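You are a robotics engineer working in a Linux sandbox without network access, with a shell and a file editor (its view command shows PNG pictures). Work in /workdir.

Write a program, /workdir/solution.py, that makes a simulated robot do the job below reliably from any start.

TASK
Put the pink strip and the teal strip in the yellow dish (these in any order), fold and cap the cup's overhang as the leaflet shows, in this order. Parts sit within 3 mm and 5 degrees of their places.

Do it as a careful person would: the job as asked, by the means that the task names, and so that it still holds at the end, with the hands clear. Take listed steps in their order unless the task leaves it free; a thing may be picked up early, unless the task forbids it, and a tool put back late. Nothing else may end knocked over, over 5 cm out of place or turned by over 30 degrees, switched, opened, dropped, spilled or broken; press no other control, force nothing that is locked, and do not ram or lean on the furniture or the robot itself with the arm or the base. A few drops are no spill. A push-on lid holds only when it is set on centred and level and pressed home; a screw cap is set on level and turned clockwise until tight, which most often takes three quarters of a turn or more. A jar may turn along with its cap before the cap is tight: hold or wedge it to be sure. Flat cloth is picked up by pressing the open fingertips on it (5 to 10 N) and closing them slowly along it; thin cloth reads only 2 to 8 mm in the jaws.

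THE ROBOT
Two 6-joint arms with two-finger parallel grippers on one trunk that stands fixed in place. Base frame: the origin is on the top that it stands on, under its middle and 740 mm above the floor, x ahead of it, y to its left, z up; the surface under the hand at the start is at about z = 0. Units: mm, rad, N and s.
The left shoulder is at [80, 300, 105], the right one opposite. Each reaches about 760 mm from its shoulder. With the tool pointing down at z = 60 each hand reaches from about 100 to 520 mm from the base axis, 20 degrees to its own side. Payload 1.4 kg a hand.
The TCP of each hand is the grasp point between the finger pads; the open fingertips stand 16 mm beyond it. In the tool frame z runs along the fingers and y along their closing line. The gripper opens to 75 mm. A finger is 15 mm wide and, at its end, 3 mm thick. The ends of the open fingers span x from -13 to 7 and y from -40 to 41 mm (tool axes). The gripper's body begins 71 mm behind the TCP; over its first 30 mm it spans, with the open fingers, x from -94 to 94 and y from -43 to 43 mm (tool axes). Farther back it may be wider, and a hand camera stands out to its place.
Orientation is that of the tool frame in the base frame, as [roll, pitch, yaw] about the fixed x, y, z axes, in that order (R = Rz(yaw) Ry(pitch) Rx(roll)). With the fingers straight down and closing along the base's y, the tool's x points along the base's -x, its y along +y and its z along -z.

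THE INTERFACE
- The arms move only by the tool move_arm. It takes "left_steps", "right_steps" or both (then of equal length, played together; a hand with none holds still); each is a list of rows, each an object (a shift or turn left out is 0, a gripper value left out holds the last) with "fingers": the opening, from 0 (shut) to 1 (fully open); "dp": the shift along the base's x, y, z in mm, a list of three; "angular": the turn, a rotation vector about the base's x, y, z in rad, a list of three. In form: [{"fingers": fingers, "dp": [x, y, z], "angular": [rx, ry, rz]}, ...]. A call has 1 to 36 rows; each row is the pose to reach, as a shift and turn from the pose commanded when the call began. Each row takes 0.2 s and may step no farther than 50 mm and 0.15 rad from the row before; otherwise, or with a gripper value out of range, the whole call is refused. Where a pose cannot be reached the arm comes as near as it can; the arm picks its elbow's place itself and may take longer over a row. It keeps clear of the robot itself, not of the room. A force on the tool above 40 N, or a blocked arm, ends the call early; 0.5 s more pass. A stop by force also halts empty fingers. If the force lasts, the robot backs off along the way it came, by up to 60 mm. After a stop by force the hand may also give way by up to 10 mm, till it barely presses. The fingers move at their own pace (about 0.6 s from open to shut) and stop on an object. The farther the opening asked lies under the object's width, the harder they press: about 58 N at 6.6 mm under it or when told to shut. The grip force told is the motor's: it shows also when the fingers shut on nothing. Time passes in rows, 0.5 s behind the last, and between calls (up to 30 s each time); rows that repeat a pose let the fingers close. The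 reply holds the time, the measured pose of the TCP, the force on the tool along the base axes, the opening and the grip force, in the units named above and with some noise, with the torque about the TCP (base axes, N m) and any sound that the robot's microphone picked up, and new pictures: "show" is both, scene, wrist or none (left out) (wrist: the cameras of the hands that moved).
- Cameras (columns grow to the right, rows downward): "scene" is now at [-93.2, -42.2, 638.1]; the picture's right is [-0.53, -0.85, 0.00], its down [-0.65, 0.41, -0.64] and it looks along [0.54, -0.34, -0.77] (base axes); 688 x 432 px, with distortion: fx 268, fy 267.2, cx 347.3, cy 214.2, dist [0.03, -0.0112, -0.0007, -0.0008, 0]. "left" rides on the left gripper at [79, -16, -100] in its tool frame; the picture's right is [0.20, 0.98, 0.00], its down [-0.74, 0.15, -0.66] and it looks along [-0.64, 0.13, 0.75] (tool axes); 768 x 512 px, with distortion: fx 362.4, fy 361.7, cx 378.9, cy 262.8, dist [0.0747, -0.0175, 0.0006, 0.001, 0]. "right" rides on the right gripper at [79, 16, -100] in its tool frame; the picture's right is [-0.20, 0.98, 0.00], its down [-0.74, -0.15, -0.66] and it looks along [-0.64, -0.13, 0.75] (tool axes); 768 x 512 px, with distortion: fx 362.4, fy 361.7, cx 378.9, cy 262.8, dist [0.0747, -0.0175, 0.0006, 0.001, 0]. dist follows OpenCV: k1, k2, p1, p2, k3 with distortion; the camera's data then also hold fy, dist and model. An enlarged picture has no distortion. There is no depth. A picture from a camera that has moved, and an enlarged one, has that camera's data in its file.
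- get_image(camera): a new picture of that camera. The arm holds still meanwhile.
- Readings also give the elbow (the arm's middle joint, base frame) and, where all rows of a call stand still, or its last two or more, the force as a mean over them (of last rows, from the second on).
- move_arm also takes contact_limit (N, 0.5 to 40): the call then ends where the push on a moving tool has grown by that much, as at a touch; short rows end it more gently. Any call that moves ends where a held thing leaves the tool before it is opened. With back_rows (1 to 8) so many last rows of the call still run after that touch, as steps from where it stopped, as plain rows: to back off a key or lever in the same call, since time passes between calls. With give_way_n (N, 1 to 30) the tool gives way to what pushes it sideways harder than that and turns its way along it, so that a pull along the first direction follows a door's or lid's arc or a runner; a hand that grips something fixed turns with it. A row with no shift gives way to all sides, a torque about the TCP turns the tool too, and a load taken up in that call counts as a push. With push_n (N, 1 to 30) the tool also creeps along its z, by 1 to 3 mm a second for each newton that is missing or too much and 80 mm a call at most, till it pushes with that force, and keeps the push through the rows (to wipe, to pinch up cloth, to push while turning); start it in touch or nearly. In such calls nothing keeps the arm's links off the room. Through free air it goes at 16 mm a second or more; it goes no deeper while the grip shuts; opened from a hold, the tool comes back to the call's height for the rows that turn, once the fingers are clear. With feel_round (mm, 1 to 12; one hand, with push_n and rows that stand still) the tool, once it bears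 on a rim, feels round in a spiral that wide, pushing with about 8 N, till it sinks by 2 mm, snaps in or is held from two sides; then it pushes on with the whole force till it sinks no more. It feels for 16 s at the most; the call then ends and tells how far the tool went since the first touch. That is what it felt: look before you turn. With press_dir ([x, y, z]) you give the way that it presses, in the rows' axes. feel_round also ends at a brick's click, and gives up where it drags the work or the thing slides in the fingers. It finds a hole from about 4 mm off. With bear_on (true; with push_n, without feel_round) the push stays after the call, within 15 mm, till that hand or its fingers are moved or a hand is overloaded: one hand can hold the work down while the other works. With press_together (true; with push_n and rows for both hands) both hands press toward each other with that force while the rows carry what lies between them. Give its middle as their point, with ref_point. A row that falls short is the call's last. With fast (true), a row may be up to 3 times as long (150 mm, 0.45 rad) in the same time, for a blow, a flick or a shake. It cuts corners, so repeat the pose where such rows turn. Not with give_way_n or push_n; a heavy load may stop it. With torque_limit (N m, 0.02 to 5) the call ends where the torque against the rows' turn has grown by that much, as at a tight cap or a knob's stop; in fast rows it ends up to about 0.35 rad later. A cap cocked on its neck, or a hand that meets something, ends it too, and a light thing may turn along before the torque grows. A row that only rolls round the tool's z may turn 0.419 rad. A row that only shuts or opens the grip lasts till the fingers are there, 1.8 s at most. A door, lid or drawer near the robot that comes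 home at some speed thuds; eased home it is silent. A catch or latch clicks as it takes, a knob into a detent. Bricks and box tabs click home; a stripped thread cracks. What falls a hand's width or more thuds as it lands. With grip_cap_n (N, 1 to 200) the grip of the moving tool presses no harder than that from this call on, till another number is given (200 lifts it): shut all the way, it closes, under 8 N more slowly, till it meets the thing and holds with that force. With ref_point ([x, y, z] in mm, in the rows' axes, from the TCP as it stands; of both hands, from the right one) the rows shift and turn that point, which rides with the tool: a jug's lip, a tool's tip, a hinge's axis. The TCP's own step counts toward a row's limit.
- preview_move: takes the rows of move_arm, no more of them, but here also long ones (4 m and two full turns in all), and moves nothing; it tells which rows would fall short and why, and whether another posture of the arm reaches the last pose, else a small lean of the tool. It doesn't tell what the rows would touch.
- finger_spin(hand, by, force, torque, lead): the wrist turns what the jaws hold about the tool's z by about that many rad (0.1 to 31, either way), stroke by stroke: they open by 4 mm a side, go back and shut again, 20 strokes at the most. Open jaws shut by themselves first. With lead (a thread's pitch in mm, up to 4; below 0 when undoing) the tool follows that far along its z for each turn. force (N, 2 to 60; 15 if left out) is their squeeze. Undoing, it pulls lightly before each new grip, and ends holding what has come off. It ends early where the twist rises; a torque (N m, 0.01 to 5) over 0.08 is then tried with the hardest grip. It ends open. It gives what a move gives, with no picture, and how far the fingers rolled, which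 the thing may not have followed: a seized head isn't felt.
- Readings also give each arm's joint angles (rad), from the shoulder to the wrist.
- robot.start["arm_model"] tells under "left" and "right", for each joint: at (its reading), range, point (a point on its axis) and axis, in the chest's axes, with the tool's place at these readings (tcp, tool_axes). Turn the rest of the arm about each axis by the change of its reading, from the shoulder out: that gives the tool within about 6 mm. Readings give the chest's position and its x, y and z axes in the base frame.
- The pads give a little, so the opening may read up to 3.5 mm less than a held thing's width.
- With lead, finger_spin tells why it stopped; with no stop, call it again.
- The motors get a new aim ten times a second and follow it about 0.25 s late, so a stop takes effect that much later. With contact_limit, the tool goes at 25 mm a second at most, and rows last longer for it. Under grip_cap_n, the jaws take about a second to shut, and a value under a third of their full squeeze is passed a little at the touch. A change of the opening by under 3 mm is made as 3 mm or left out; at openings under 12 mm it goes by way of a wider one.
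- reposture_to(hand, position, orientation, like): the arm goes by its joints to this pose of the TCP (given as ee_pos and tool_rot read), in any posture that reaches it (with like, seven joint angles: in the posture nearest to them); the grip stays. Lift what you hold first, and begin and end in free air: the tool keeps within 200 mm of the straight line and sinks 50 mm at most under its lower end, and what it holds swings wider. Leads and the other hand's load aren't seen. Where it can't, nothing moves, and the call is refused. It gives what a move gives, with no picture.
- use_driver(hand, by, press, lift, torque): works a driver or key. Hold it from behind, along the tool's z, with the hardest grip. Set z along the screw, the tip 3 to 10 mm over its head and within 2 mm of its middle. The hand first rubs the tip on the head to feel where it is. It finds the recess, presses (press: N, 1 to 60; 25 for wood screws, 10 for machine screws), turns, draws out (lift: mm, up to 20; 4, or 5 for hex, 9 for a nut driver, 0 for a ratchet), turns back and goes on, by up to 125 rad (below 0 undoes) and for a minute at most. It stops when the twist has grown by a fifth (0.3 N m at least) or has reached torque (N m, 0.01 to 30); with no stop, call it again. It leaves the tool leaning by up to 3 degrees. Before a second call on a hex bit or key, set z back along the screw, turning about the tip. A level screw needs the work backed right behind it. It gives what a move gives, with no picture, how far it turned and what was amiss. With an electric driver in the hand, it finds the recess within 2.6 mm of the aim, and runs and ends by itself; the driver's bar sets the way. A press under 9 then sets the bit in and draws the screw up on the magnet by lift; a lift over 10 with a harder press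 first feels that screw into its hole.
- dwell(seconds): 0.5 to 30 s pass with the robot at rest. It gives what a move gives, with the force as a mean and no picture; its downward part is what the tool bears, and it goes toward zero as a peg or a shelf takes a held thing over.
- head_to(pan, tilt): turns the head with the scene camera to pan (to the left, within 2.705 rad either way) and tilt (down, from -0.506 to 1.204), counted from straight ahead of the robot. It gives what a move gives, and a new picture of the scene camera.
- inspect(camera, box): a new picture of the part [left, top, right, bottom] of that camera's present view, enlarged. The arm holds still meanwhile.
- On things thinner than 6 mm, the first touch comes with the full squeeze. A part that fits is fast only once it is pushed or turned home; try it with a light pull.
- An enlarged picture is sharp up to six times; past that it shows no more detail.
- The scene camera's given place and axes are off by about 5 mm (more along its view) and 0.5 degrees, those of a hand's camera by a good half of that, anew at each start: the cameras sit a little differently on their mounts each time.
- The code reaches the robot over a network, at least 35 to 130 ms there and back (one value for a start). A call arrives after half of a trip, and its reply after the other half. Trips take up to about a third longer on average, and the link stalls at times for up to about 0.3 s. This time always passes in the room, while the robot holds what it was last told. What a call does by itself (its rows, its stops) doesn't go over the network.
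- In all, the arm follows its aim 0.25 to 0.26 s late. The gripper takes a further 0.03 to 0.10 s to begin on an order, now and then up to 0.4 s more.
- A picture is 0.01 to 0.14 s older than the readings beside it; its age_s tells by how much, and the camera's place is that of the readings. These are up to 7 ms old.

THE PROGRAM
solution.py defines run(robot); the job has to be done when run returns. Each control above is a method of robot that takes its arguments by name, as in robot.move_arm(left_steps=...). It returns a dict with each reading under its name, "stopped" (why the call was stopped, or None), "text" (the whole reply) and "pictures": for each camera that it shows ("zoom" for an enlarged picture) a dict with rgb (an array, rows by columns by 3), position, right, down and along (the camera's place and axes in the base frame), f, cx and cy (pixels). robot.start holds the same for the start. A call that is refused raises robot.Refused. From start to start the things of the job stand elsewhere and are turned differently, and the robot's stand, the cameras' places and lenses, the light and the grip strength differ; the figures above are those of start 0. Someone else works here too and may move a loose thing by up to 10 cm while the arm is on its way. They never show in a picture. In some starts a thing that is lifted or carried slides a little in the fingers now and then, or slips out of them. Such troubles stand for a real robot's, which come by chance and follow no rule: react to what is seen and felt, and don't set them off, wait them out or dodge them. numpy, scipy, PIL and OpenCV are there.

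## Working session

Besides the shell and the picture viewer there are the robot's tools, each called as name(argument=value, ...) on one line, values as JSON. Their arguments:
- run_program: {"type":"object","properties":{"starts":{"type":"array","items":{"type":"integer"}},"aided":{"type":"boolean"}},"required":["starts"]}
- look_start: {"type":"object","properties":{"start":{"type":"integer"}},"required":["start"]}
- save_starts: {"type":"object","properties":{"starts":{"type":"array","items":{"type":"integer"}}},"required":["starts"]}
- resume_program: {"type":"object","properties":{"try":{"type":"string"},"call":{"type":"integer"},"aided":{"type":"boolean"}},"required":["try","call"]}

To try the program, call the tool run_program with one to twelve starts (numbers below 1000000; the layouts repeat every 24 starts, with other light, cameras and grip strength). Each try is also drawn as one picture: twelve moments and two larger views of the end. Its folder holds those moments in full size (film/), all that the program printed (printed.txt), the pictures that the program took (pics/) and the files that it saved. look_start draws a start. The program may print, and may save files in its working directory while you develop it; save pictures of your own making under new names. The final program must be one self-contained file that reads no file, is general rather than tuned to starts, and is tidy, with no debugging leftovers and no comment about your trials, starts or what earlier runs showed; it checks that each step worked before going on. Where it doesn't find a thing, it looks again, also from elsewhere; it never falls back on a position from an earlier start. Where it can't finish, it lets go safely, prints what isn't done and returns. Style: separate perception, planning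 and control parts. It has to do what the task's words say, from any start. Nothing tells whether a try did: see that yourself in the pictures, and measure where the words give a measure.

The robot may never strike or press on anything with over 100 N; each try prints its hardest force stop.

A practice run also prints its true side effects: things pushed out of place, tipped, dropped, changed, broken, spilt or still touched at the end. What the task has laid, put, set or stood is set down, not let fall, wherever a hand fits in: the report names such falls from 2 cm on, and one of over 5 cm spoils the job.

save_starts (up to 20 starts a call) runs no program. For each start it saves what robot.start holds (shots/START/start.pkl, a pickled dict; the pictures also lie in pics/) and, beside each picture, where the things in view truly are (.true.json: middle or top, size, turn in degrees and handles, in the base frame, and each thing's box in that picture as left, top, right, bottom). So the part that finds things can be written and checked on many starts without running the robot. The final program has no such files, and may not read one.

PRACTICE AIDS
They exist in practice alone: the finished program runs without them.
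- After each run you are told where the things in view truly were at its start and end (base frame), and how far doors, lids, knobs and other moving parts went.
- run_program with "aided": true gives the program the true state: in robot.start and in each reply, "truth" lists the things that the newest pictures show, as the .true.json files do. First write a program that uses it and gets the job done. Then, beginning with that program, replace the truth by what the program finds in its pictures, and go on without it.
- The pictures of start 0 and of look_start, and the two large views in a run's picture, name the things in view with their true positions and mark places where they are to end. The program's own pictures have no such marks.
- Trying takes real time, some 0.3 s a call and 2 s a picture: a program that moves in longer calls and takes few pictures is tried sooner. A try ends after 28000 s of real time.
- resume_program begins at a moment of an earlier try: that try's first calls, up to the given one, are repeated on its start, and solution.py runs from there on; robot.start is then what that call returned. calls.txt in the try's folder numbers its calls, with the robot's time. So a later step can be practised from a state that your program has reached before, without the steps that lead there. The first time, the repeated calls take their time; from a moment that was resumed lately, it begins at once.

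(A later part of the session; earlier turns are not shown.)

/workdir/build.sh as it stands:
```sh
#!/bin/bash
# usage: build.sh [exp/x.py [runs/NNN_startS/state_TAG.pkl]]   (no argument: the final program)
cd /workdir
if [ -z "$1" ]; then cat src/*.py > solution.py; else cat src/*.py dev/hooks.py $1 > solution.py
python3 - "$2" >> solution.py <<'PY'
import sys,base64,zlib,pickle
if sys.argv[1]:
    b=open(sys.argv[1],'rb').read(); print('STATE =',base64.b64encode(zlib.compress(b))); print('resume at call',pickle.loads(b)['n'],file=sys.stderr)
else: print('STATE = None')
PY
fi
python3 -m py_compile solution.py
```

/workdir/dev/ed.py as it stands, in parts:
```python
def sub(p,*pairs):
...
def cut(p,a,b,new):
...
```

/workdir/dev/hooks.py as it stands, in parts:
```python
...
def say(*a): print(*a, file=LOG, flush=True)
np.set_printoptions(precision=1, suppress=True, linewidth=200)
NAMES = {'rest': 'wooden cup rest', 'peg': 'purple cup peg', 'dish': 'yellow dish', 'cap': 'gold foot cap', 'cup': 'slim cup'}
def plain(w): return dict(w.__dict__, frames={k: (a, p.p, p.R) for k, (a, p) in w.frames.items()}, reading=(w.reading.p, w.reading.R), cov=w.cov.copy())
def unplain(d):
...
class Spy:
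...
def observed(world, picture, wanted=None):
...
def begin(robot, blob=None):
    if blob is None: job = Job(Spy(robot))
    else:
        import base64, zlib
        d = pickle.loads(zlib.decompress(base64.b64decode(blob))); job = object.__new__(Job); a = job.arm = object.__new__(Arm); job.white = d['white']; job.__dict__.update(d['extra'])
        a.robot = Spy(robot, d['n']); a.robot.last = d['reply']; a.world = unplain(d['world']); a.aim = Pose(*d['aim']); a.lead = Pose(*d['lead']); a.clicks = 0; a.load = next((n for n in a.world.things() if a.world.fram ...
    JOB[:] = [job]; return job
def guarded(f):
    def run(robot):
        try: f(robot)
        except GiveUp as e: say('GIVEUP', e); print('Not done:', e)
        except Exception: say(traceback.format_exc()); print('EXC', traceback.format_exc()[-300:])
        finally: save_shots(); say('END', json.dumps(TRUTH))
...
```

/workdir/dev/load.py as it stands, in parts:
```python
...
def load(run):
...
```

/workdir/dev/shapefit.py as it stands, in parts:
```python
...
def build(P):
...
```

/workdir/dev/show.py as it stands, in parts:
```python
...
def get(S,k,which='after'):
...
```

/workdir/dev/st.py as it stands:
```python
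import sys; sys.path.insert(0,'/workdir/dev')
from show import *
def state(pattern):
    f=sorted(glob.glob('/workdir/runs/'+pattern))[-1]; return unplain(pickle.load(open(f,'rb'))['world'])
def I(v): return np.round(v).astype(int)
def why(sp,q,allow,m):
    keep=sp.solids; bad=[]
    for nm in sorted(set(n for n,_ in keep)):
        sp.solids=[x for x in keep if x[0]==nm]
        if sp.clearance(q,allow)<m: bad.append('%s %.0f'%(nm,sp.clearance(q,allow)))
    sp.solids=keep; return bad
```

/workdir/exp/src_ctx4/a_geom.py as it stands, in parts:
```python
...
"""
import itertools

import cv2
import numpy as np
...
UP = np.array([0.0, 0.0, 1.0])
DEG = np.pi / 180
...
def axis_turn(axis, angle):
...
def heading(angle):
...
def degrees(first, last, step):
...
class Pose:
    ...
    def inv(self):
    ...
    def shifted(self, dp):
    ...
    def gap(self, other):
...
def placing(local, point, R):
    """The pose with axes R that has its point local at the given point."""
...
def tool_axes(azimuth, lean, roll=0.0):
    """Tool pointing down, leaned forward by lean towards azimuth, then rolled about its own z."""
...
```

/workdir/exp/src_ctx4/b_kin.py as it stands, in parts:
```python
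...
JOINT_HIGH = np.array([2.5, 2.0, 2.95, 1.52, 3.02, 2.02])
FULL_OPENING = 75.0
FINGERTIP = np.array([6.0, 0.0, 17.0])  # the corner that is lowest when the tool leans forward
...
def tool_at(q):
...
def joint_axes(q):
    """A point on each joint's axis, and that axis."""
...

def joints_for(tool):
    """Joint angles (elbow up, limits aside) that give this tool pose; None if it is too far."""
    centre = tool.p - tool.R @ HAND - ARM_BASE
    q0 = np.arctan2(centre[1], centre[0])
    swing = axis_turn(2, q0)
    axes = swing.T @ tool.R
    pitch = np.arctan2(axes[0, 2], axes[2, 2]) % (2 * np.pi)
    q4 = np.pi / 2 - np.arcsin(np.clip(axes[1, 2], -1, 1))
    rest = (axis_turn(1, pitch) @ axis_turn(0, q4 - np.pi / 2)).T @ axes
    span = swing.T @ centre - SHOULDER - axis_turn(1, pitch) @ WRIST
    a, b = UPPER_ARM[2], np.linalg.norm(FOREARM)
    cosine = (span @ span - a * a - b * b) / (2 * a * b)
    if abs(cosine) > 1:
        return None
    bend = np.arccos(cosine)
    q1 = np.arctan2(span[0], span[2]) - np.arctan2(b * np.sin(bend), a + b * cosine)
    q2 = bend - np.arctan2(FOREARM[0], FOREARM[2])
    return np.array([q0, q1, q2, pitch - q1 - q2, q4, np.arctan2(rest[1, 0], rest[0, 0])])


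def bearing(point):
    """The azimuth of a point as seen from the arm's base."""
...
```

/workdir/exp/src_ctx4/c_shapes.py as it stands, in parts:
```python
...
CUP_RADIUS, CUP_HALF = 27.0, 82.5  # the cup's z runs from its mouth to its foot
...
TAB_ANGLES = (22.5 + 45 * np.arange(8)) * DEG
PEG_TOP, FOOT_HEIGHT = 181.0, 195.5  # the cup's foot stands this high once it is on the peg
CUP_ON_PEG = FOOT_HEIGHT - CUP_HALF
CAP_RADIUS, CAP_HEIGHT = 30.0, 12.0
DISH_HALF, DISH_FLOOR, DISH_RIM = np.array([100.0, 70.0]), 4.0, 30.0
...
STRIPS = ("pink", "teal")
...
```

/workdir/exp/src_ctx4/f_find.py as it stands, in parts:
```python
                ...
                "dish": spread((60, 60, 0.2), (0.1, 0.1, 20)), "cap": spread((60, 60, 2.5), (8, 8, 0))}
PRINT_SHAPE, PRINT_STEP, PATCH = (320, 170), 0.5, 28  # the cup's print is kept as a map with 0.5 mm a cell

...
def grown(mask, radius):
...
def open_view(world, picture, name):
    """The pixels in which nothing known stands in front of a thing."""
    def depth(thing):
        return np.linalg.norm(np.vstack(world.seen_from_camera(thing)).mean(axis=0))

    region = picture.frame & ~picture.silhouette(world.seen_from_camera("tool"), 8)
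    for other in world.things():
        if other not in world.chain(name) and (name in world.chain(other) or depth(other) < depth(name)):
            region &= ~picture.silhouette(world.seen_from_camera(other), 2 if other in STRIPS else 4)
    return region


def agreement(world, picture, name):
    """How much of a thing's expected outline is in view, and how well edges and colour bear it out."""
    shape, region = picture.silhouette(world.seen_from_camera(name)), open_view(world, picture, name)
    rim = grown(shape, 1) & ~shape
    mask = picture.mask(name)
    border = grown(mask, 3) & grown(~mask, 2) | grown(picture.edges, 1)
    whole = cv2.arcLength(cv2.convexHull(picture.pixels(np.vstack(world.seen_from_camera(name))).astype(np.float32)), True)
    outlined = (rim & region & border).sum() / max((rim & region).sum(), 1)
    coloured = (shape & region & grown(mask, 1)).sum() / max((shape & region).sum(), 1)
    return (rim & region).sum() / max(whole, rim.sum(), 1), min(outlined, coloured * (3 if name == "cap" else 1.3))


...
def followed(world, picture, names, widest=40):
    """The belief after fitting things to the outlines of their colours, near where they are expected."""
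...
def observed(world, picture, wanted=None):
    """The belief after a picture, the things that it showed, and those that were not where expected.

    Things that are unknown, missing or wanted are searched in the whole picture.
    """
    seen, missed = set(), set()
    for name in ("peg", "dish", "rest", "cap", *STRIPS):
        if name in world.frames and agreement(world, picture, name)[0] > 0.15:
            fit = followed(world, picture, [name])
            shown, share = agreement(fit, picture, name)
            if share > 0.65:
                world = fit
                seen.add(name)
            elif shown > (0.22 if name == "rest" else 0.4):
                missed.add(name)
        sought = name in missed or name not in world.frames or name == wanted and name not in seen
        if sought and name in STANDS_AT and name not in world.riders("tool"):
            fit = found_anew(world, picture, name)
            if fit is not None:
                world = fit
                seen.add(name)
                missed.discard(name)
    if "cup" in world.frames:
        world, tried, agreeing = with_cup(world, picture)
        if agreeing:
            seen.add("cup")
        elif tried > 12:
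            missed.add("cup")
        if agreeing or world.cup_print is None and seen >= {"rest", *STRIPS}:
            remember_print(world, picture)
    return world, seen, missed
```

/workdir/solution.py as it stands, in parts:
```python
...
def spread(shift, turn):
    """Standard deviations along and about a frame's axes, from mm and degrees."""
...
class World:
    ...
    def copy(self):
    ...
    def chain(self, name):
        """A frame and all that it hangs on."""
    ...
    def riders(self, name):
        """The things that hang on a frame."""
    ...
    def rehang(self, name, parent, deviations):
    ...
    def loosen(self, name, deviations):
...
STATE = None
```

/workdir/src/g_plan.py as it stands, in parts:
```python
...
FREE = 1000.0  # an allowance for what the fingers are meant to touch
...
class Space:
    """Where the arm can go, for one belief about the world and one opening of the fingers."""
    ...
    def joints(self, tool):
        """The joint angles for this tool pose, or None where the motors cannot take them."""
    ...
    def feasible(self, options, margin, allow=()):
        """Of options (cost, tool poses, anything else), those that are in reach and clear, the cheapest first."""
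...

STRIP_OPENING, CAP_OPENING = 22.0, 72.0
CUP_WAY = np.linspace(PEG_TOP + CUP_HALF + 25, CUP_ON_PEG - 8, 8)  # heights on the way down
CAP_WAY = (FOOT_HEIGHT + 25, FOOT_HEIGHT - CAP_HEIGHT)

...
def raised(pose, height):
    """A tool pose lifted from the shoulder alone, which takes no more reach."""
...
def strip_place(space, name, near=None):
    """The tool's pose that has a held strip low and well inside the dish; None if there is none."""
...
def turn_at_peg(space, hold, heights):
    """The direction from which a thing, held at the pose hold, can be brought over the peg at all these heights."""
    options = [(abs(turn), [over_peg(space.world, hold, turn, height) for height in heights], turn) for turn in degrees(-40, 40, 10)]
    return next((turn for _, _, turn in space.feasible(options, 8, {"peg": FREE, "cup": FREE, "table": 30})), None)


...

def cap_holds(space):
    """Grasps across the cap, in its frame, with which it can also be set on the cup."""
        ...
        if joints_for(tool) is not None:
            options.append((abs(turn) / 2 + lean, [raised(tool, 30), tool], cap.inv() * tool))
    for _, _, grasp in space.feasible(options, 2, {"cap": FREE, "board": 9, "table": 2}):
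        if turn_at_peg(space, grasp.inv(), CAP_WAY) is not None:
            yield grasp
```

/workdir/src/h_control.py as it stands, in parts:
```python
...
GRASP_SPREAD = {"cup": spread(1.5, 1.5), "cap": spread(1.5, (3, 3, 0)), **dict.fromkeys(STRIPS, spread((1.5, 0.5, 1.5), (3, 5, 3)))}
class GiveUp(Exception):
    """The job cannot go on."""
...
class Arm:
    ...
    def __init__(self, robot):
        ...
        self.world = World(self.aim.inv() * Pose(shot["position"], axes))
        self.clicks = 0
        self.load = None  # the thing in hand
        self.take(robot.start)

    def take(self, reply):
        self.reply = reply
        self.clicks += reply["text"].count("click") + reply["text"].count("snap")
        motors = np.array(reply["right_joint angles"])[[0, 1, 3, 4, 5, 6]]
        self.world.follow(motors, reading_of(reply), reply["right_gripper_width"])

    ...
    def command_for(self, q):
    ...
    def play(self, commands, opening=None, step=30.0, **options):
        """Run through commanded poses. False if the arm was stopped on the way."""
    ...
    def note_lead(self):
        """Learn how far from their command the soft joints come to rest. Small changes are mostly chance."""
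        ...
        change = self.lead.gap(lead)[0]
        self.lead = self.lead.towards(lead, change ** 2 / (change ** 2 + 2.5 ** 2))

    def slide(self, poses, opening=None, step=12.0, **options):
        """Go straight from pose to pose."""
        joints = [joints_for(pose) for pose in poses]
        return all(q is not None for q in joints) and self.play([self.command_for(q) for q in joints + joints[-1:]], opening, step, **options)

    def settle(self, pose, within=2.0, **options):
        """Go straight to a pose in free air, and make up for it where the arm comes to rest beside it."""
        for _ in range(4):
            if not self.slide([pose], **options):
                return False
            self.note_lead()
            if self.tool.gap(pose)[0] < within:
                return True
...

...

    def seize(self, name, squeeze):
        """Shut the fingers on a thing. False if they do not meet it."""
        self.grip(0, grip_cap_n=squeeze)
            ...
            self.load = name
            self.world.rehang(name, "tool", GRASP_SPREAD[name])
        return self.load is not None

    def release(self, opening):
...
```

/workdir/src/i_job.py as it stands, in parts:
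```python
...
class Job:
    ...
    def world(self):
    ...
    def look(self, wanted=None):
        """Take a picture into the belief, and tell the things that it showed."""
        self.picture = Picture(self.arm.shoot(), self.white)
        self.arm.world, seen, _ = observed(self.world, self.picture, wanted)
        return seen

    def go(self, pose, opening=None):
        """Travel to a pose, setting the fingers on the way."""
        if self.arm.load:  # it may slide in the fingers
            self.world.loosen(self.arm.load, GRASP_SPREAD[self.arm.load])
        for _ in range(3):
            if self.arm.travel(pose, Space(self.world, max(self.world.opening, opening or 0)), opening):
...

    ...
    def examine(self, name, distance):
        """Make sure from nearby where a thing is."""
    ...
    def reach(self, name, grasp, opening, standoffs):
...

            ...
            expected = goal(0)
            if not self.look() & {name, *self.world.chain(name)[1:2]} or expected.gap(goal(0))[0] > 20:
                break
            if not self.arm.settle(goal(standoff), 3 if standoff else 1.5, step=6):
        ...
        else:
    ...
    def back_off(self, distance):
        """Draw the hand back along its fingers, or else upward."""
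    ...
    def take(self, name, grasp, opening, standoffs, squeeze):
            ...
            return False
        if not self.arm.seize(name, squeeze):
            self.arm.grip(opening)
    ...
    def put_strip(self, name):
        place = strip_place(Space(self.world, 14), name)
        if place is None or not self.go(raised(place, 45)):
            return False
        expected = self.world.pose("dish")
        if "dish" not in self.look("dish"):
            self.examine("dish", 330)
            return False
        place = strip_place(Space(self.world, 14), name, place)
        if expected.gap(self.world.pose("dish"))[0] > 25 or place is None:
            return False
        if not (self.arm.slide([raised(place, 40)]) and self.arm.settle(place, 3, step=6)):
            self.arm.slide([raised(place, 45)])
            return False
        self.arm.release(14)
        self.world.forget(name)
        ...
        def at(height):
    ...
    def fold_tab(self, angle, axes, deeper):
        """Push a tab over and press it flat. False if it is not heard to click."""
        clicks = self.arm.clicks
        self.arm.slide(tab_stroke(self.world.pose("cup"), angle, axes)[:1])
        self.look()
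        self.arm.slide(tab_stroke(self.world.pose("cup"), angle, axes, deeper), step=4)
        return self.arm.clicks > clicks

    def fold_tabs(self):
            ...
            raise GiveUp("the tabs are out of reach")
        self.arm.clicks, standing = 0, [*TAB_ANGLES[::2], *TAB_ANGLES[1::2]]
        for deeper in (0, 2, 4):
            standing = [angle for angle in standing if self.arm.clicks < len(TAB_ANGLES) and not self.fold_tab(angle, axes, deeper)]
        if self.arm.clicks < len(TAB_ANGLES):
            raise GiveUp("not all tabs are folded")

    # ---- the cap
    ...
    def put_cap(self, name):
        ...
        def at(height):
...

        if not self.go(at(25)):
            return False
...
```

View /workdir/view/s.png

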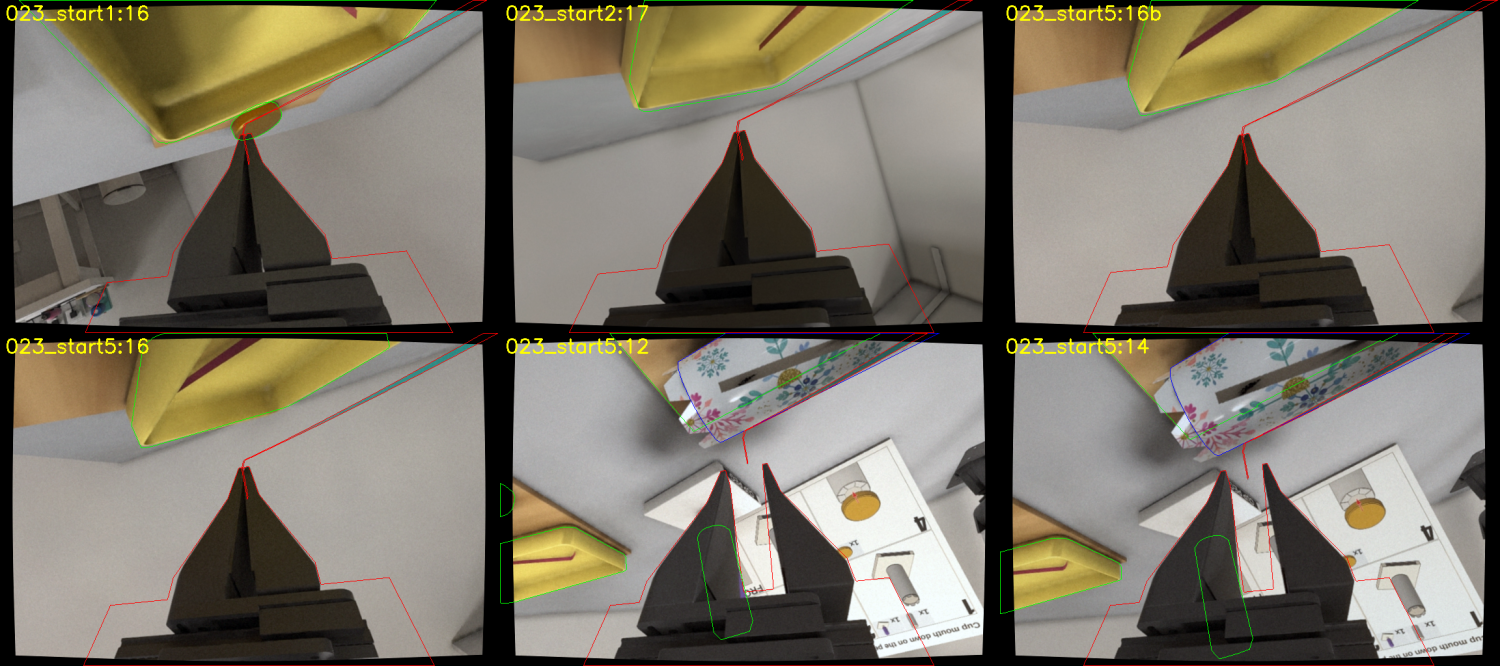

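```bash
cd /workdir && python3 dev/zoom.py 023_start4 cap 3 38 39 40 41 44 52 58 59 79 2>&1 | tail -n 1
```

```text
(no output)
```

View /workdir/view/s.png

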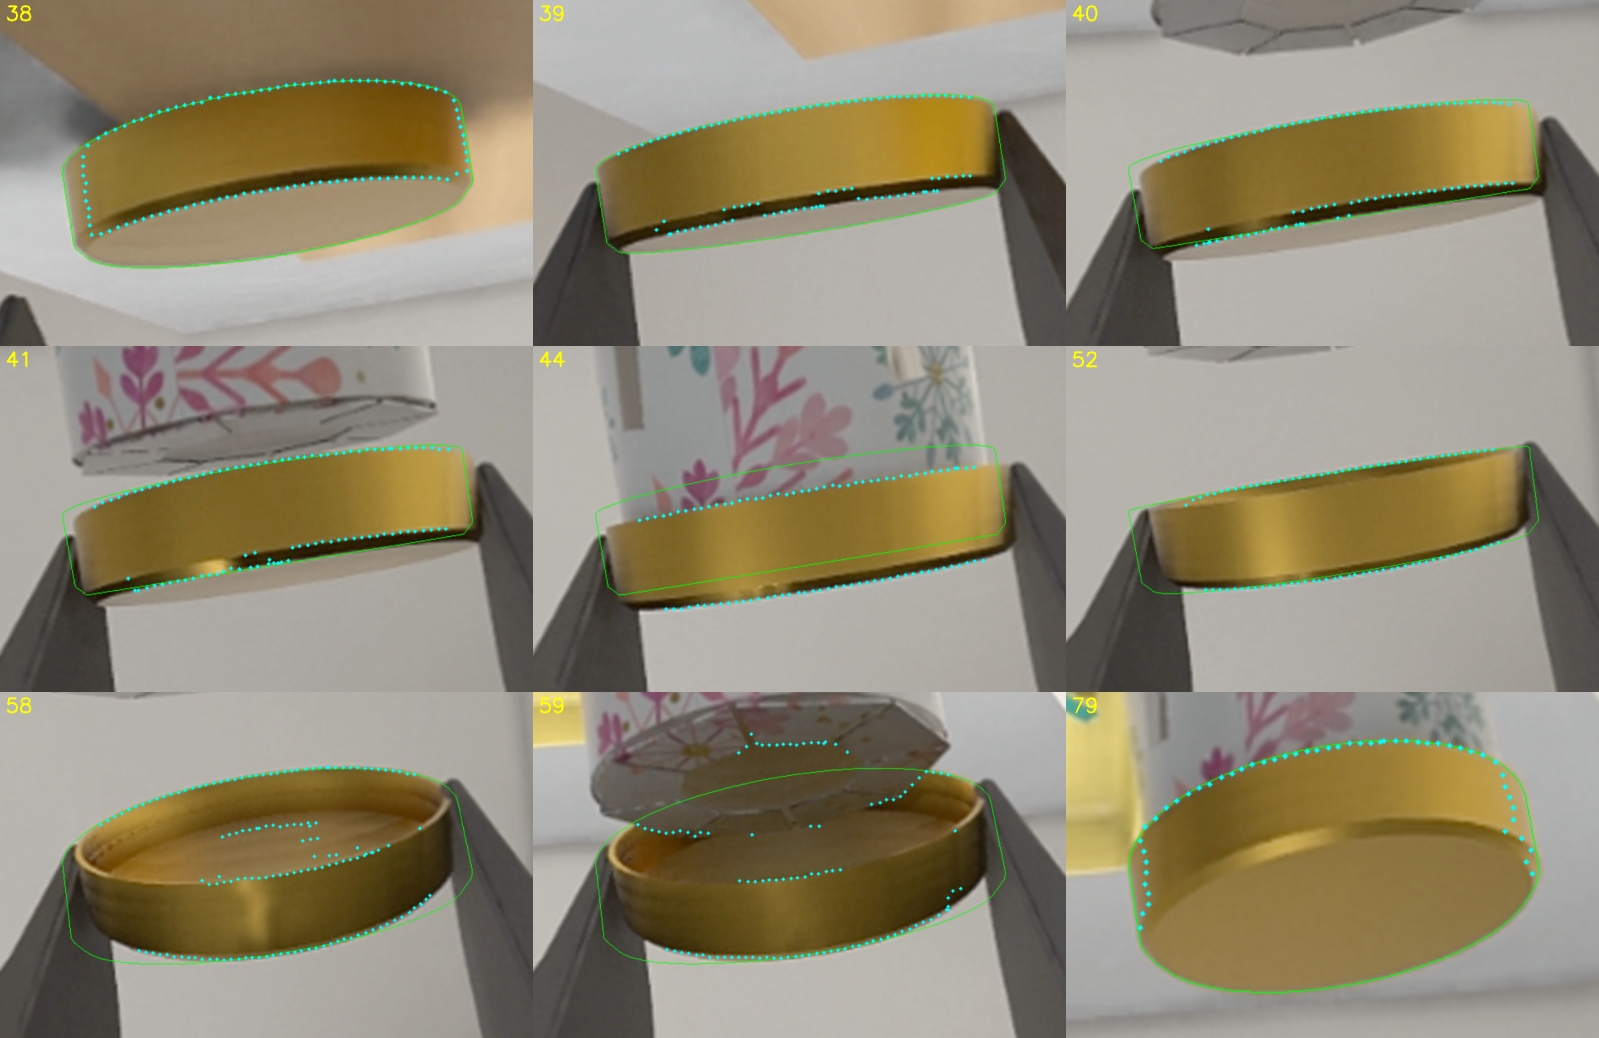

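```bash
cd /workdir && cat > /tmp/t6.py <<'EOF'
from st import *
from collections import defaultdict
D=defaultdict(list)
for n in (1,2,4,5,6,7):
    S=load(f'023_start{n}')
    for k in range(min(len(S),42)):
        if 'after' not in S[k]: continue
        w,pic=get(S,k)
        for name in ('dish','peg','rest','cap'):
            if name in w.frames:
                sh,ag=agreement(w,pic,name)
                if sh>0.2: D[name].append((round(ag,2),round(sh,2),n,k))
for name in D:
    a=np.array(D[name]); print(name,len(a),np.percentile(a[:,0],(5,10,25,50,90))*100, [tuple(map(float,x[:2]))+x[2:] for x in sorted(D[name])[:12]])
S=load('023_start5'); print(agreement(*get(S,16),'dish'),agreement(*get(S,16,'before'),'dish'))
S=load('023_start4')
for k in range(39,52): T=S[k]['truth']; print(k,np.subtract(T['gold foot cap']['centre'],T['slim cup']['centre']),T['gold foot cap']['tilt'],T['slim cup']['tilt'],T['purple cup peg']['centre'],end='; ')
EOF
PYTHONPATH=$PYTHONPATH:dev python3 /tmp/t6.py
```

```text
cap 65 [ 96.4 100.  100.  100.  100. ] [(0.03, 0.4, 4, 16), (0.91, 0.96, 4, 36), (0.95, 0.75, 4, 40), (0.96, 0.75, 4, 41), (0.98, 0.94, 7, 37), (0.98, 0.94, 7, 38), (1.0, 0.22, 4, 33), (1.0, 0.22, 7, 32), (1.0, 0.23, 5, 8), (1.0, 0.24, 5, 5), (1.0, 0.24, 5, 6), (1.0, 0.25, 4, 32)]
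dish 89 [ 89.2  97.6 100.  100.  100. ] [(0.2, 0.21, 7, 27), (0.78, 0.35, 5, 17), (0.81, 0.93, 2, 1), (0.83, 0.86, 6, 1), (0.88, 0.77, 1, 1), (0.91, 0.46, 5, 9), (0.94, 0.32, 4, 9), (0.95, 0.22, 5, 26), (0.96, 0.55, 5, 16), (0.98, 0.35, 5, 10), (0.99, 0.33, 7, 10), (0.99, 0.35, 7, 11)]
peg 70 [100. 100. 100. 100. 100.] [(0.0, 0.55, 5, 26), (0.0, 0.56, 4, 25), (0.0, 0.65, 7, 26), (1.0, 0.2, 1, 7), (1.0, 0.23, 4, 18), (1.0, 0.23, 6, 9), (1.0, 0.24, 4, 11), (1.0, 0.26, 1, 5), (1.0, 0.28, 1, 6), (1.0, 0.28, 6, 6), (1.0, 0.28, 6, 7), (1.0, 0.29, 1, 8)]
rest 68 [ 95.3  96.   97.8 100.  100. ] [(0.92, 0.29, 6, 8), (0.93, 0.26, 6, 7), (0.94, 0.33, 6, 6), (0.95, 0.32, 7, 9), (0.96, 0.24, 2, 9), (0.96, 0.28, 4, 8), (0.96, 0.44, 4, 7), (0.96, 0.59, 2, 12), (0.96, 0.6, 6, 5), (0.97, 0.37, 2, 8), (0.97, 0.47, 7, 6), (0.97, 0.5, 7, 8)]
(np.float64(0.5525320553290766), np.float64(0.9618181818181818)) (np.float64(0.08948539210577981), np.float64(0.9144385026737968))
39 [ 231. -199.  -63.] 3 0 [507.0, -92.0, 91.0]; 40 [  2.  -2. 111.] 0 0 [507.0, -92.0, 91.0]; 41 [-1.  2. 97.] 4 0 [507.0, -92.0, 91.0]; 42 [ 0.  0. 84.] 5 0 [507.0, -92.0, 91.0]; 43 [ 1.  0. 83.] 2 0 [507.0, -92.0, 91.0]; 44 [ 1.  0. 83.] 0 1 [507.0, -92.0, 91.0]; 45 [ 2.  1. 83.] 1 1 [509.0, -92.0, 92.0]; 46 [  0.   0. 116.] 3 0 [507.0, -92.0, 91.0]; 47 [ 0.  0. 94.] 0 0 [507.0, -92.0, 91.0]; 48 [ 0.  0. 83.] 0 0 [507.0, -92.0, 91.0]; 49 [ 0.  0. 83.] 0 0 [507.0, -92.0, 91.0]; 50 [ 1.  0. 83.] 1 1 [508.0, -92.0, 91.0]; 51 [ 4.  1. 83.] 2 2 [510.0, -92.0, 92.0]; 
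```

```bash
cd /workdir && python3 - <<'EOF'
import sys; sys.path.insert(0,'dev')
from ed import *
sub('src/b_kin.py',('''def joints_for(tool):''','''def bearing_down(q, force):
    """The joint angles to aim at, so that the fingertips at q press straight down with this force."""
    points, axes = joint_axes(q)
    return q + (axes * np.cross(tool_at(q)(FINGERTIP) - points, -force * UP)).sum(axis=1) / STIFFNESS


def joints_for(tool):'''),
('FULL_OPENING = 75.0','STIFFNESS = np.array([250, 270, 130, 12, 12, 12]) * 1000.0  # N mm a rad\nFULL_OPENING = 75.0'))
sub('src/c_shapes.py',('CAP_RADIUS, CAP_HEIGHT = 30.0, 12.0','CAP_RADIUS, CAP_HEIGHT, CAP_SKIRT = 30.0, 12.0, 5.5  # laid on the foot, its skirt hangs so far over it'))
sub('src/f_find.py',
('''        if other not in world.chain(name) and (name in world.chain(other) or depth(other) < depth(name)):''',
'''        if other not in world.chain(name) and ({name, "tool"} & set(world.chain(other)) or depth(other) < depth(name)):'''),
('''    border = grown(mask, 3) & grown(~mask, 2) | grown(picture.edges, 1)''','''    border = grown(~mask, 2) & (grown(mask, 3) | grown(picture.edges, 1))'''),
('''/ max(whole, rim.sum(), 1), min''','''/ max(min(whole, 2500), rim.sum(), 1), min'''),
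('''            shown, share = agreement(fit, picture, name)
            if share > 0.65:''','''            if name in world.riders("tool") and agreement(fit, picture, name)[1] < 0.8:
                fit = world.copy()
                fit.loosen(name, SLIDE_SPREAD[name])
                fit = followed(fit, picture, [name])
            shown, share = agreement(fit, picture, name)
            if share > 0.65:'''),
('''    if "cup" in world.frames:
''','''    if "cup" in world.frames:
        if "cup" in world.riders("tool"):
            world.loosen("cup", SLIDE_SPREAD["cup"])
'''),
('PRINT_SHAPE, PRINT_STEP','SLIDE_SPREAD = {"cup": spread(2.5, 3), "cap": spread((1.5, 1.5, 3), (5, 5, 0)), **dict.fromkeys(STRIPS, spread((3, 0.3, 3), (2, 10, 2)))}\nPRINT_SHAPE, PRINT_STEP'))
sub('src/g_plan.py',
('{"peg": FREE, "cup": FREE, "table": 30}','{"peg": FREE, "cup": FREE, "table": 30, "board": 30}'),
('CAP_WAY = (FOOT_HEIGHT + 25, FOOT_HEIGHT - CAP_HEIGHT)','CAP_WAY = (FOOT_HEIGHT + 20, FOOT_HEIGHT - CAP_HEIGHT)'),
('options.append((abs(turn) / 2 + lean,','options.append((abs(turn) / 2 + abs(lean - 44 * DEG),'),
('if turn_at_peg(space, grasp.inv(), CAP_WAY) is not None','if turn_at_peg(space, grasp.inv(), (CAP_WAY[0] + 20, CAP_WAY[1])) is not None'),
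('''def cap_holds(space):''','''def cap_press(space):
    """The most upright tool pose with the closed fingertips on the middle of the cap, from which it can press hard."""
    top, options = space.world.pose("cap")(CAP_HEIGHT * UP), []
    for lean in degrees(25, 60, 2.5):
        tool = placing(FINGERTIP, top, tool_axes(bearing(top), lean))
        q = joints_for(tool)
        if q is not None and space.joints(tool_at(bearing_down(q, max(CAP_FORCES)))) is not None:
            options.append((lean, [tool.shifted(25 * UP), tool]))
    return next((tool for _, (_, tool) in space.feasible(options, 3, {"cap": FREE, "cup": FREE})), None)


def cap_holds(space):'''),
('STRIP_OPENING, CAP_OPENING = 22.0, 72.0','STRIP_OPENING, CAP_OPENING = 22.0, 72.0\nCAP_FORCES = (18, 24, 30)'))
sub('src/h_control.py',
('        self.clicks = 0\n','        self.sounds = []\n'),
('''        self.clicks += reply["text"].count("click") + reply["text"].count("snap")
''','''        self.sounds += re.findall("click|snap", reply["text"])
'''),
('''        for _ in range(4):
            if not self.slide([pose], **options):
                return False
            self.note_lead()
''','''        lead = self.lead
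        for _ in range(4):
            if not self.slide([pose], **options):
                return False
            self.note_lead()
            if self.lead.gap(lead)[0] > 7:  # something is in the way
                self.lead = lead
                return False
'''),
('''    def seize(self, name, squeeze):
        """Shut the fingers on a thing. False if they do not meet it."""''','''    def press(self, pose, force):
        """Press straight down with the fingertips at this pose, and ease off again."""
        q = joints_for(pose)
        self.play([self.command_for(bearing_down(q, share * force)) for share in (0, 0.5, 1, 1, 1, 1, 0.5, 0)], step=5)

    def seize(self, name, point, squeeze):
        """Shut the fingers on a thing, which brings a point of it between them. False if they do not meet it."""'''),
('''            self.world.rehang(name, "tool", GRASP_SPREAD[name])
''','''            hold = self.tool.inv() * self.world.pose(name)
            self.world.place(name, "tool", hold.shifted(-hold(point) * [0, 1, 0]), GRASP_SPREAD[name])
'''))
sub('src/a_geom.py',('import itertools\n','import itertools\nimport re\n'))
sub('src/i_job.py',
('''        if self.arm.load:  # it may slide in the fingers
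            self.world.loosen(self.arm.load, GRASP_SPREAD[self.arm.load])
''',''),
('self.arm.world, seen, _ = observed(self.world, self.picture, wanted)','self.arm.world, seen, self.missed = observed(self.world, self.picture, wanted)'),
('self.arm.seize(name, squeeze)','self.arm.seize(name, grasp.p, squeeze)'),
('''        place = strip_place(Space(self.world, 14), name)
        if place is None or not self.go(raised(place, 45)):
            return False
        expected = self.world.pose("dish")
        if "dish" not in self.look("dish"):
            self.examine("dish", 330)
            return False
        place = strip_place(Space(self.world, 14), name, place)
        if expected.gap(self.world.pose("dish"))[0] > 25 or place is None:
            return False
''','''        self.examine("dish", 330)
        expected, place = self.world.pose("dish"), strip_place(Space(self.world, 14), name)
        if place is None or not self.go(raised(place, 45)):
            return False
        self.look()
        place = strip_place(Space(self.world, 14), name, place)
        if "dish" in self.missed or expected.gap(self.world.pose("dish"))[0] > 25 or place is None:
            return False
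'''),
('''        clicks = self.arm.clicks
''','''        clicks = self.arm.sounds.count("click")
'''),
('return self.arm.clicks > clicks','return self.arm.sounds.count("click") > clicks'),
('self.arm.clicks, standing = 0, [','self.arm.sounds, standing = [], ['),
('''            standing = [angle for angle in standing if self.arm.clicks < len(TAB_ANGLES) and not self.fold_tab(angle, axes, deeper)]
        if self.arm.clicks < len(TAB_ANGLES):
            raise GiveUp("not all tabs are folded")
''','''            standing = [angle for angle in standing if not self.fold_tab(angle, axes, deeper)]
            if self.arm.sounds.count("click") >= len(TAB_ANGLES):
                return
        raise GiveUp("not all tabs are folded")
'''))
cut('src/i_job.py','        if not self.go(at(25)):','def run(robot)','''        if not self.go(at(20)):
            return False
        self.look()
        if not ("cup" in self.look() and self.arm.settle(at(8), step=4)):
            return False
        self.look()
        self.arm.slide([at(-CAP_SKIRT - 1)], step=2)
        self.arm.release(FULL_OPENING)
        self.world.rehang(name, "cup", spread(1.5, (3, 3, 0)))
        self.back_off(70)
        self.look()
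        return self.press_cap()

    def press_cap(self):
        """Press the cap home with the closed fingertips. False unless it snaps."""
        self.arm.sounds = []
        for force in CAP_FORCES:
            pose = cap_press(Space(self.world, 0))
            if pose is None or not self.go(pose.shifted(22 * UP), 0):
                return False
            self.look()
            pose = cap_press(Space(self.world, 0)) or pose
            self.arm.slide([pose.shifted(8 * UP), pose], step=4)
            self.arm.press(pose, force)
            self.arm.slide([pose.shifted(22 * UP)])
            if "snap" in self.arm.sounds:
                self.back_off(50)
                self.look()
                return True
        return False


''')
sub('src/i_job.py',('''        self.look()
        if not ("cup" in self.look()''','''        if not ("cup" in self.look()'''))
sub('dev/hooks.py',('a.clicks = 0;','a.sounds = [];'))
EOF
cat > mk.sh <<'EOF'
#!/bin/bash
# mk.sh STATEGLOB FIRST : resume build of exp/all.py
cd /workdir; f=$(ls runs/$1 | sort -t_ -k5 -n | head -n 1); echo $f; ./build.sh exp/all.py $f; echo "FIRST = $2" >> solution.py
EOF
chmod +x mk.sh; ./mk.sh '023_start4/state_pick_cap_cap_97.pkl' 5; python3 dev/redo.py 023_start5 14 18
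```

```text
runs/023_start4/state_pick_cap_cap_97.pkl
14  dish(2.7,0.2|42,100) cup(1.0,0.2|100,100) !teal(1.2,0.2|70,58)
15  dish(2.0,0.2|40,100) cup(0.9,0.2|100,100) !teal(0.0,0.0|64,61)
16  dish(2.3,0.4|22,98) teal(0.6,0.5|64,96)
17  dish(5.9,0.8|21,80) teal(0.0,0.1|64,94)
18  dish(6.9,1.5|17,80)resume at call 97
```

resume_program(try="023_start4", call=97, aided=true)

```text
start 4: the program ran to its end; ended at 359 s after 64 calls; force stops 0; side effects: af cap is still touched; picture: runs/024_start4/film.png
truly, at the start (base frame, mm): pink strip middle [262.0, -187.0, 84.0], turned 0.0 degrees; dish top [748.0, -136.0, 12.0], turned 5.0 degrees; teal strip middle [266.0, -155.0, 82.0], turned -167.0 degrees; purple cup peg middle [507.0, -92.0, 91.0], turned 6.0 degrees; slim cup middle [258.0, -174.0, 50.0], turned -84.0 degrees; gold foot cap middle [734.0, -290.0, 14.0], turned -45.0 degrees; fourth vinyl tab middle [344.0, -155.0, 73.0], turned to -4.0 degrees (shut 90.0, open 0.0); leaflet middle [447.0, 119.0, 133.0], turned -3.0 degrees; wooden cup rest middle [263.0, -174.0, 23.0], turned 6.0 degrees; small pine board middle [753.0, -182.0, 4.0], turned 5.0 degrees; yellow dish middle [748.0, -136.0, 23.0], turned 5.0 degrees
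truly, at the end (base frame, mm): pink strip middle [744.0, -147.0, 15.0], turned -35.0 degrees; purple cup peg middle [490.0, -87.0, 91.0], turned 20.0 degrees; slim cup middle [490.0, -88.0, 113.0], turned -25.0 degrees; gold foot cap middle [592.0, -14.0, 36.0], turned -25.0 degrees; leaflet middle [448.0, 121.0, 133.0], turned -2.0 degrees; yellow dish middle [748.0, -136.0, 23.0], turned 5.0 degrees; small pine board middle [753.0, -182.0, 4.0], turned 5.0 degrees; wooden cup rest middle [263.0, -174.0, 23.0], turned 6.0 degrees
truly, parts that move: fourth vinyl tab turns from 90 (shut) to 0 (open) degrees: -4 at the start, -4 to 90 on the way, 90 at the end; fifth vinyl tab turns from 90 (shut) to 0 (open) degrees: 90 at the start, 90 to 90 on the way, 90 at the end; third vinyl tab turns from 90 (shut) to 0 (open) degrees: 90 at the start, 89.8 to 90 on the way, 89.9 at the end; sixth vinyl tab turns from 90 (shut) to 0 (open) degrees: 90 at the start, 89.9 to 90 on the way, 90 at the end; second vinyl tab turns from 90 (shut) to 0 (open) degrees: 90 at the start, 90 to 90 on the way, 90 at the end; seventh vinyl tab turns from 90 (shut) to 0 (open) degrees: 90 at the start, 90 to 90 on the way, 90 at the end; first vinyl tab turns from 90 (shut) to 0 (open) degrees: 90 at the start, 68.4 to 90 on the way, 68.4 at the end; eighth vinyl tab turns from 90 (shut) to 0 (open) degrees: 90 at the start, 90 to 90 on the way, 90 at the end
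Not done: the cap could not be put in its place
```

```bash
cd /workdir && cat > lg.sh <<'EOF'
#!/bin/bash
# lg.sh RUN FROMPATTERN N
sed -n "/$2/,\$p" /workdir/runs/$1/log.txt | grep -v "^END\|^ *> go\|^CHECKPOINT" | sed 's/dq \[[^]]*\]//; s/  */ /g' | cut -c1-${4:-170} | head -n ${3:-60}
EOF
chmod +x lg.sh; ./lg.sh 024_start4 "> put_cap" 48
```

```text
 > put_cap cap
 #110 t245 r26 p [494.7 -96.7 230.4] w 57.6/23 F [3. 0. 2.] off [ 0.5 -0.1 -1.3] 
 pic 5 #111 dish(0.9,0.1) cap(2.6,0.5)[ 1. -0. 1.] cup(0.6,0.1)[4. 3. 0.] 
 #112 t248 r4 p [496.5 -95.8 221.1] w 57.6/23 F [4. 1. 1.] off [-0.6 0.8 -1.3] 
 pic 6 #113 dish(0.7,0.1)[2. 1.] cap(1.8,0.3)[2. 1. 1.] cup(0.6,0.3)[4. 3. 0.] 
 #114 t250 r8 p [498.9 -95.9 212. ] w 57.6/22 F [4. 2. 3.] off [2.8 1.4 3.5] 
 #115 t252 r4 p [499. -95.9 211.6] w 74.4/0 F [-1. -1. -1.] off [2.9 1.4 3.1] 
 > back_off 70
 #116 t254 r7 p [ 450.9 -118.1 255.7] w 74.4/0 F [1. 1. 1.] off [ 0.6 0.8 -0.1] 
 pic 7 #117 dish(3.0,0.4)[2. 1.] cap(3.8,16.5)[ 6. 2. -2.] cup(1.8,0.4)[4. 2. 0.] 
 > press_cap
 #118 t258 r13 p [512.6 -91. 240.5] w 14.4/0 F [7. 3. 5.] off [-0.8 0.2 -0.5] 
 pic 8 #119 dish(2.9,0.5)[2. 1.] cup(2.8,0.5)[4. 2. 0.] MISSED {'cap'}
 #120 t261 r8 p [515.3 -90.1 219.7] w 0.0/22 F [4. 2. 2.] off [2.4 1.6 1.9] 
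 #121 t268 r32 p [514.4 -90.1 219.9] w 0.0/22 F [-1. -0. 0.] off [1.6 1.2 1.6] 
 #122 t269 r3 p [511.9 -91.1 241.1] w 0.0/22 F [-3. -3. -4.] off [-1.1 0.1 0.7] 
 #123 t271 r4 p [511.9 -91.1 240.6] w 0.0/22 F [3. 1. 2.] off [-1. -0.1 -0.1] 
 pic 9 #124 dish(1.5,0.4)[1. 1.] cup(1.6,0.4)[4. 3. 0.] MISSED {'cap'}
 #125 t273 r8 p [513.5 -89.1 220. ] w 0.0/22 F [4. 2. 3.] off [2.2 1.6 1.8] 
 #126 t281 r36 p [515.3 -87.6 216.3] w 0.0/22 F [ 4. 1. 10.] off [20.7 11. 18.1] 
 #127 t283 r6 p [512.3 -89.3 219.7] w 0.0/22 F [-7. -3. -5.] off [0.7 1.3 1.2] 
 #128 t284 r3 p [511.8 -89.8 240.8] w 0.0/22 F [-5. -2. -2.] off [-0. 0.7 0.2] 
 #129 t285 r4 p [512.2 -89.7 241.7] w 0.0/21 F [-4. -1. -3.] off [0.2 0.8 0.9] 
 pic 10 #130 dish(1.2,0.4)[1. 1.] cup(1.5,0.4)[4. 3. 0.] MISSED {'cap'}
 #131 t288 r8 p [514.2 -88.9 219.2] w 0.0/23 F [4. 2. 4.] off [2.7 2. 2.2] 
 #132 t294 r36 p [531.6 -73.9 209.9] w 0.0/23 F [1. 1. 2.] off [63.3 37.2 39. ] | stops so far: 1 | stopped in row 27 (right hand): the arm was blocked (hand on something
 #133 t295 r5 p [499. -97.4 228.5] w 0.0/22 F [-3. -1. -3.] off [-12.8 -7.1 -11.2] | heard: click, thud | stops so far: 1
 < press_cap False
 < put_cap False
 > pick_cap cap
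 > examine cap 240
 #134 t300 r21 p [ 437.7 -146.8 270.1] w 0.0/22 F [-2. 1. -1.] off [-12.8 -7.7 -11.2] | stops so far: 1
 pic 11 #135 dish(0.4,0.1) MISSED {'cap'}
 > search cap
 #136 t304 r14 p [359.1 -84.6 356. ] w 0.0/22 F [-2. -2. -5.] off [-12.2 -7.4 -11.2] | stops so far: 1
 pic 12 #137 dish(1.5,0.6) cap(206.9,26.9)[-4. 2. 10.] rest(3.6,0.6)[3. 1.] 
 #138 t308 r13 p [441.6 -26.2 168.5] w 0.0/23 F [-0. 1. 1.] off [-13.4 -9.1 -11.2] | stops so far: 1
 pic 13 #139 dish(3.3,0.3) cap(3.4,0.9)[-3. 2. 8.] 
 > take cap 72.0 25
 > reach cap 72.0
 #140 t317 r31 p [554. -10.2 60.3] w 72.0/0 F [-4. -1. 0.] off [-11. -2.4 -8.3] | stops so far: 1
 pic 14 #141 dish(2.2,0.5)[ 1. -0.] cap(8.0,3.7)[-0. 1. 4.] 
 #142 t319 r4 p [562.5 -5.4 58.5] w 71.2/0 F [ 3. 12. 3.] off [-3.8 14. -0.1] | stops so far: 1
 > back_off 40
 #143 t320 r5 p [537.3 0.5 85.1] w 71.6/0 F [ 4. 5. -3.] off [ -8.8 8.1 -10.2] | stops so far: 1
 < reach False
 < take False
 < pick_cap False
```

```bash
cd /workdir && python3 dev/zoom.py 024_start4 cap 3 4 5 6 7 8 9; python3 -c "
import sys; sys.path.insert(0,'dev')
from st import *
S=load('024_start4')
for k in range(4,11): T=S[k]['truth']; w=unplain(S[k]['after']); c=w.pose('cup').inv()*w.pose('cap'); print(k,np.subtract(T['gold foot cap']['centre'],T['slim cup']['centre']),T['gold foot cap']['tilt'],'belief',w.pose('cap')((0,0,6))-w.pose('cup').p, np.arccos(c.R[2,2])/DEG)
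"; grep "#12[16]\|#132" runs/024_start4/log.txt | cut -c1-330
```

```text
4 [ 235. -194.  -61.] 3 belief [ 231.6 -198.9  -63.1] 3.8263172937330134
5 [  1.   3. 104.] 1 belief [ -2.2  -0.2 104.3] 1.0899863788278454
6 [ 3.  3. 94.] 0 belief [ 0.8  1.1 94.9] 0.056238136832496594
7 [ 5.  3. 86.] 12 belief [ 6.8  2.7 83.9] 14.879770099570441
8 [ 5.  3. 86.] 12 belief [ 6.7  2.7 83.9] 14.981530470412386
9 [ 6.  3. 86.] 11 belief [ 6.6  2.7 83.8] 15.105255131483567
10 [ 4.  3. 86.] 11 belief [ 6.5  2.7 83.7] 15.177740500674497
      #121 t268 r32 p [514.4 -90.1 219.9] w 0.0/22 F [-1. -0.  0.] off [1.6 1.2 1.6] dq [ 0  1 -3 -3  0  0]
      #126 t281 r36 p [515.3 -87.6 216.3] w 0.0/22 F [ 4.  1. 10.] off [20.7 11.  18.1] dq [  2  -3  -8 -58   1   0]
      #132 t294 r36 p [531.6 -73.9 209.9] w 0.0/23 F [1. 1. 2.] off [63.3 37.2 39. ] dq [   1  -12    8 -198  -18    4] | stops so far: 1 | stopped in row 27 (right hand): the arm was blocked (hand on something outside); the commanded pose is now the measured one | STOPPED stopped in row 27 (right hand): the arm was blocked (han
```

View /workdir/view/s.png

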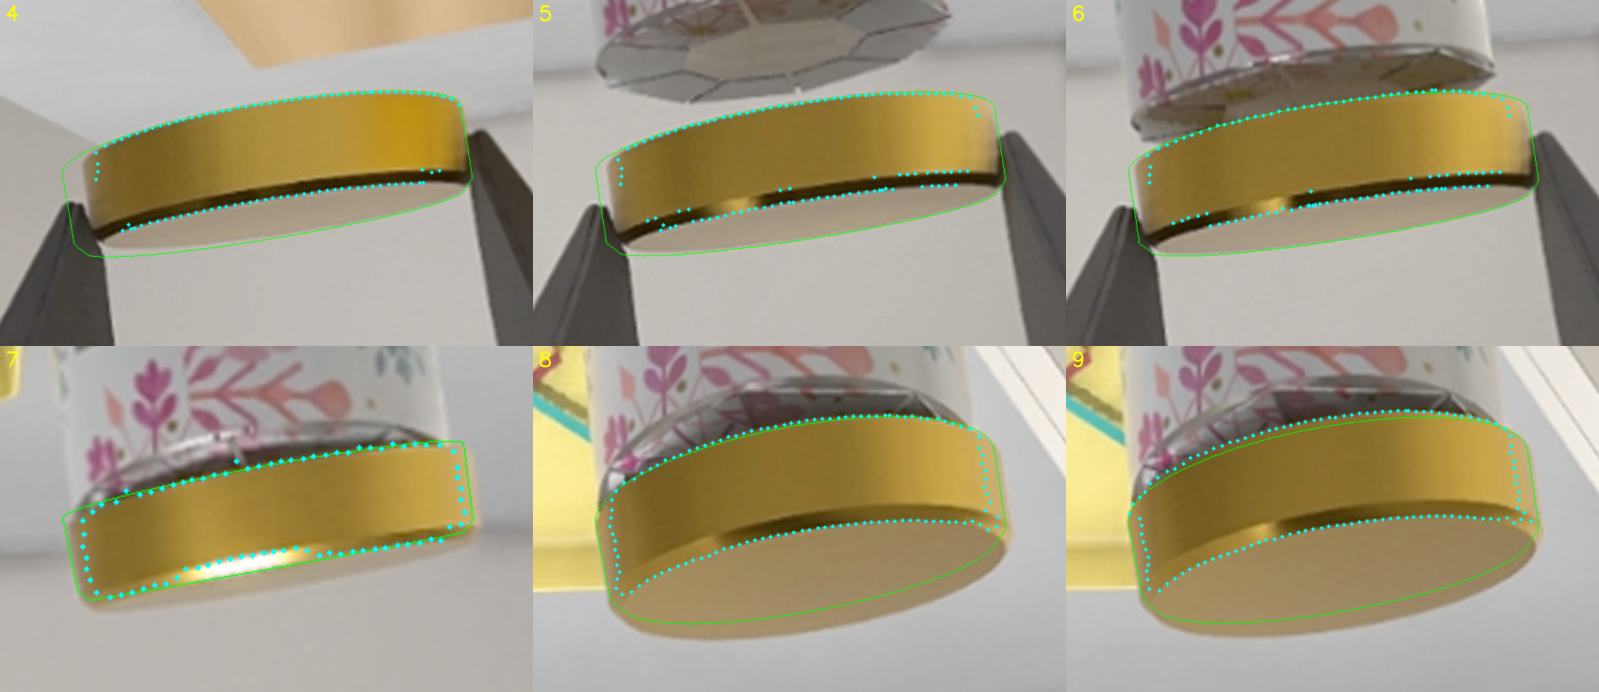

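```bash
cd /workdir && cat > exp/k1.py <<'EOF'
@guarded
def run(robot):
    job = begin(robot, STATE); arm = job.arm
    for lean in (35, 45):
        top = lambda: job.world.pose('cup')((0, 0, CUP_HALF)); P = lambda: placing(FINGERTIP, top(), tool_axes(bearing(top()), lean * DEG))
        if not job.go(P().shifted(20 * UP), 0): continue
        job.look(); pose = P(); arm.slide([pose.shifted(5 * UP), pose], step=4); q = joints_for(pose); say('q', q / DEG)
        for f in (0, 4, 8, 12, 16, 20, 12, 4, 0):
            c = bearing_down(q, f); arm.play([arm.command_for(c)] * 4, step=5); r = arm.reply; m = job.world.motors; Pp, A = joint_axes(m); p = tool_at(m).p
            F = np.array(r['right_contact_force']); T = np.array(r['right_wrist_torque']) * 1000; tau = np.array([a @ (np.cross(p - o, F) + T) for o, a in zip(Pp, A)]) / 1000
            job.look(); say('K', f, 'cmd', (c - q)[1:4] / DEG, 'dq', (m - joints_for(arm.aim))[1:4] / DEG, 'tau', tau[1:4], 'F', F @ heading(q[0]) // .1 / 10, F[2], 'tip', (arm.tool(FINGERTIP) - top()) @ axis_turn(2, q[0]), 'peg', TRUTH['slim cup']['centre'], TRUTH['slim cup']['tilt'])
            if np.linalg.norm(arm.tool(FINGERTIP) - top()) > 12: break
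        arm.slide([pose, pose.shifted(20 * UP)])
EOF
./build.sh exp/k1.py runs/023_start4/state_pick_cap_cap_97.pkl
```

```text
resume at call 97
```

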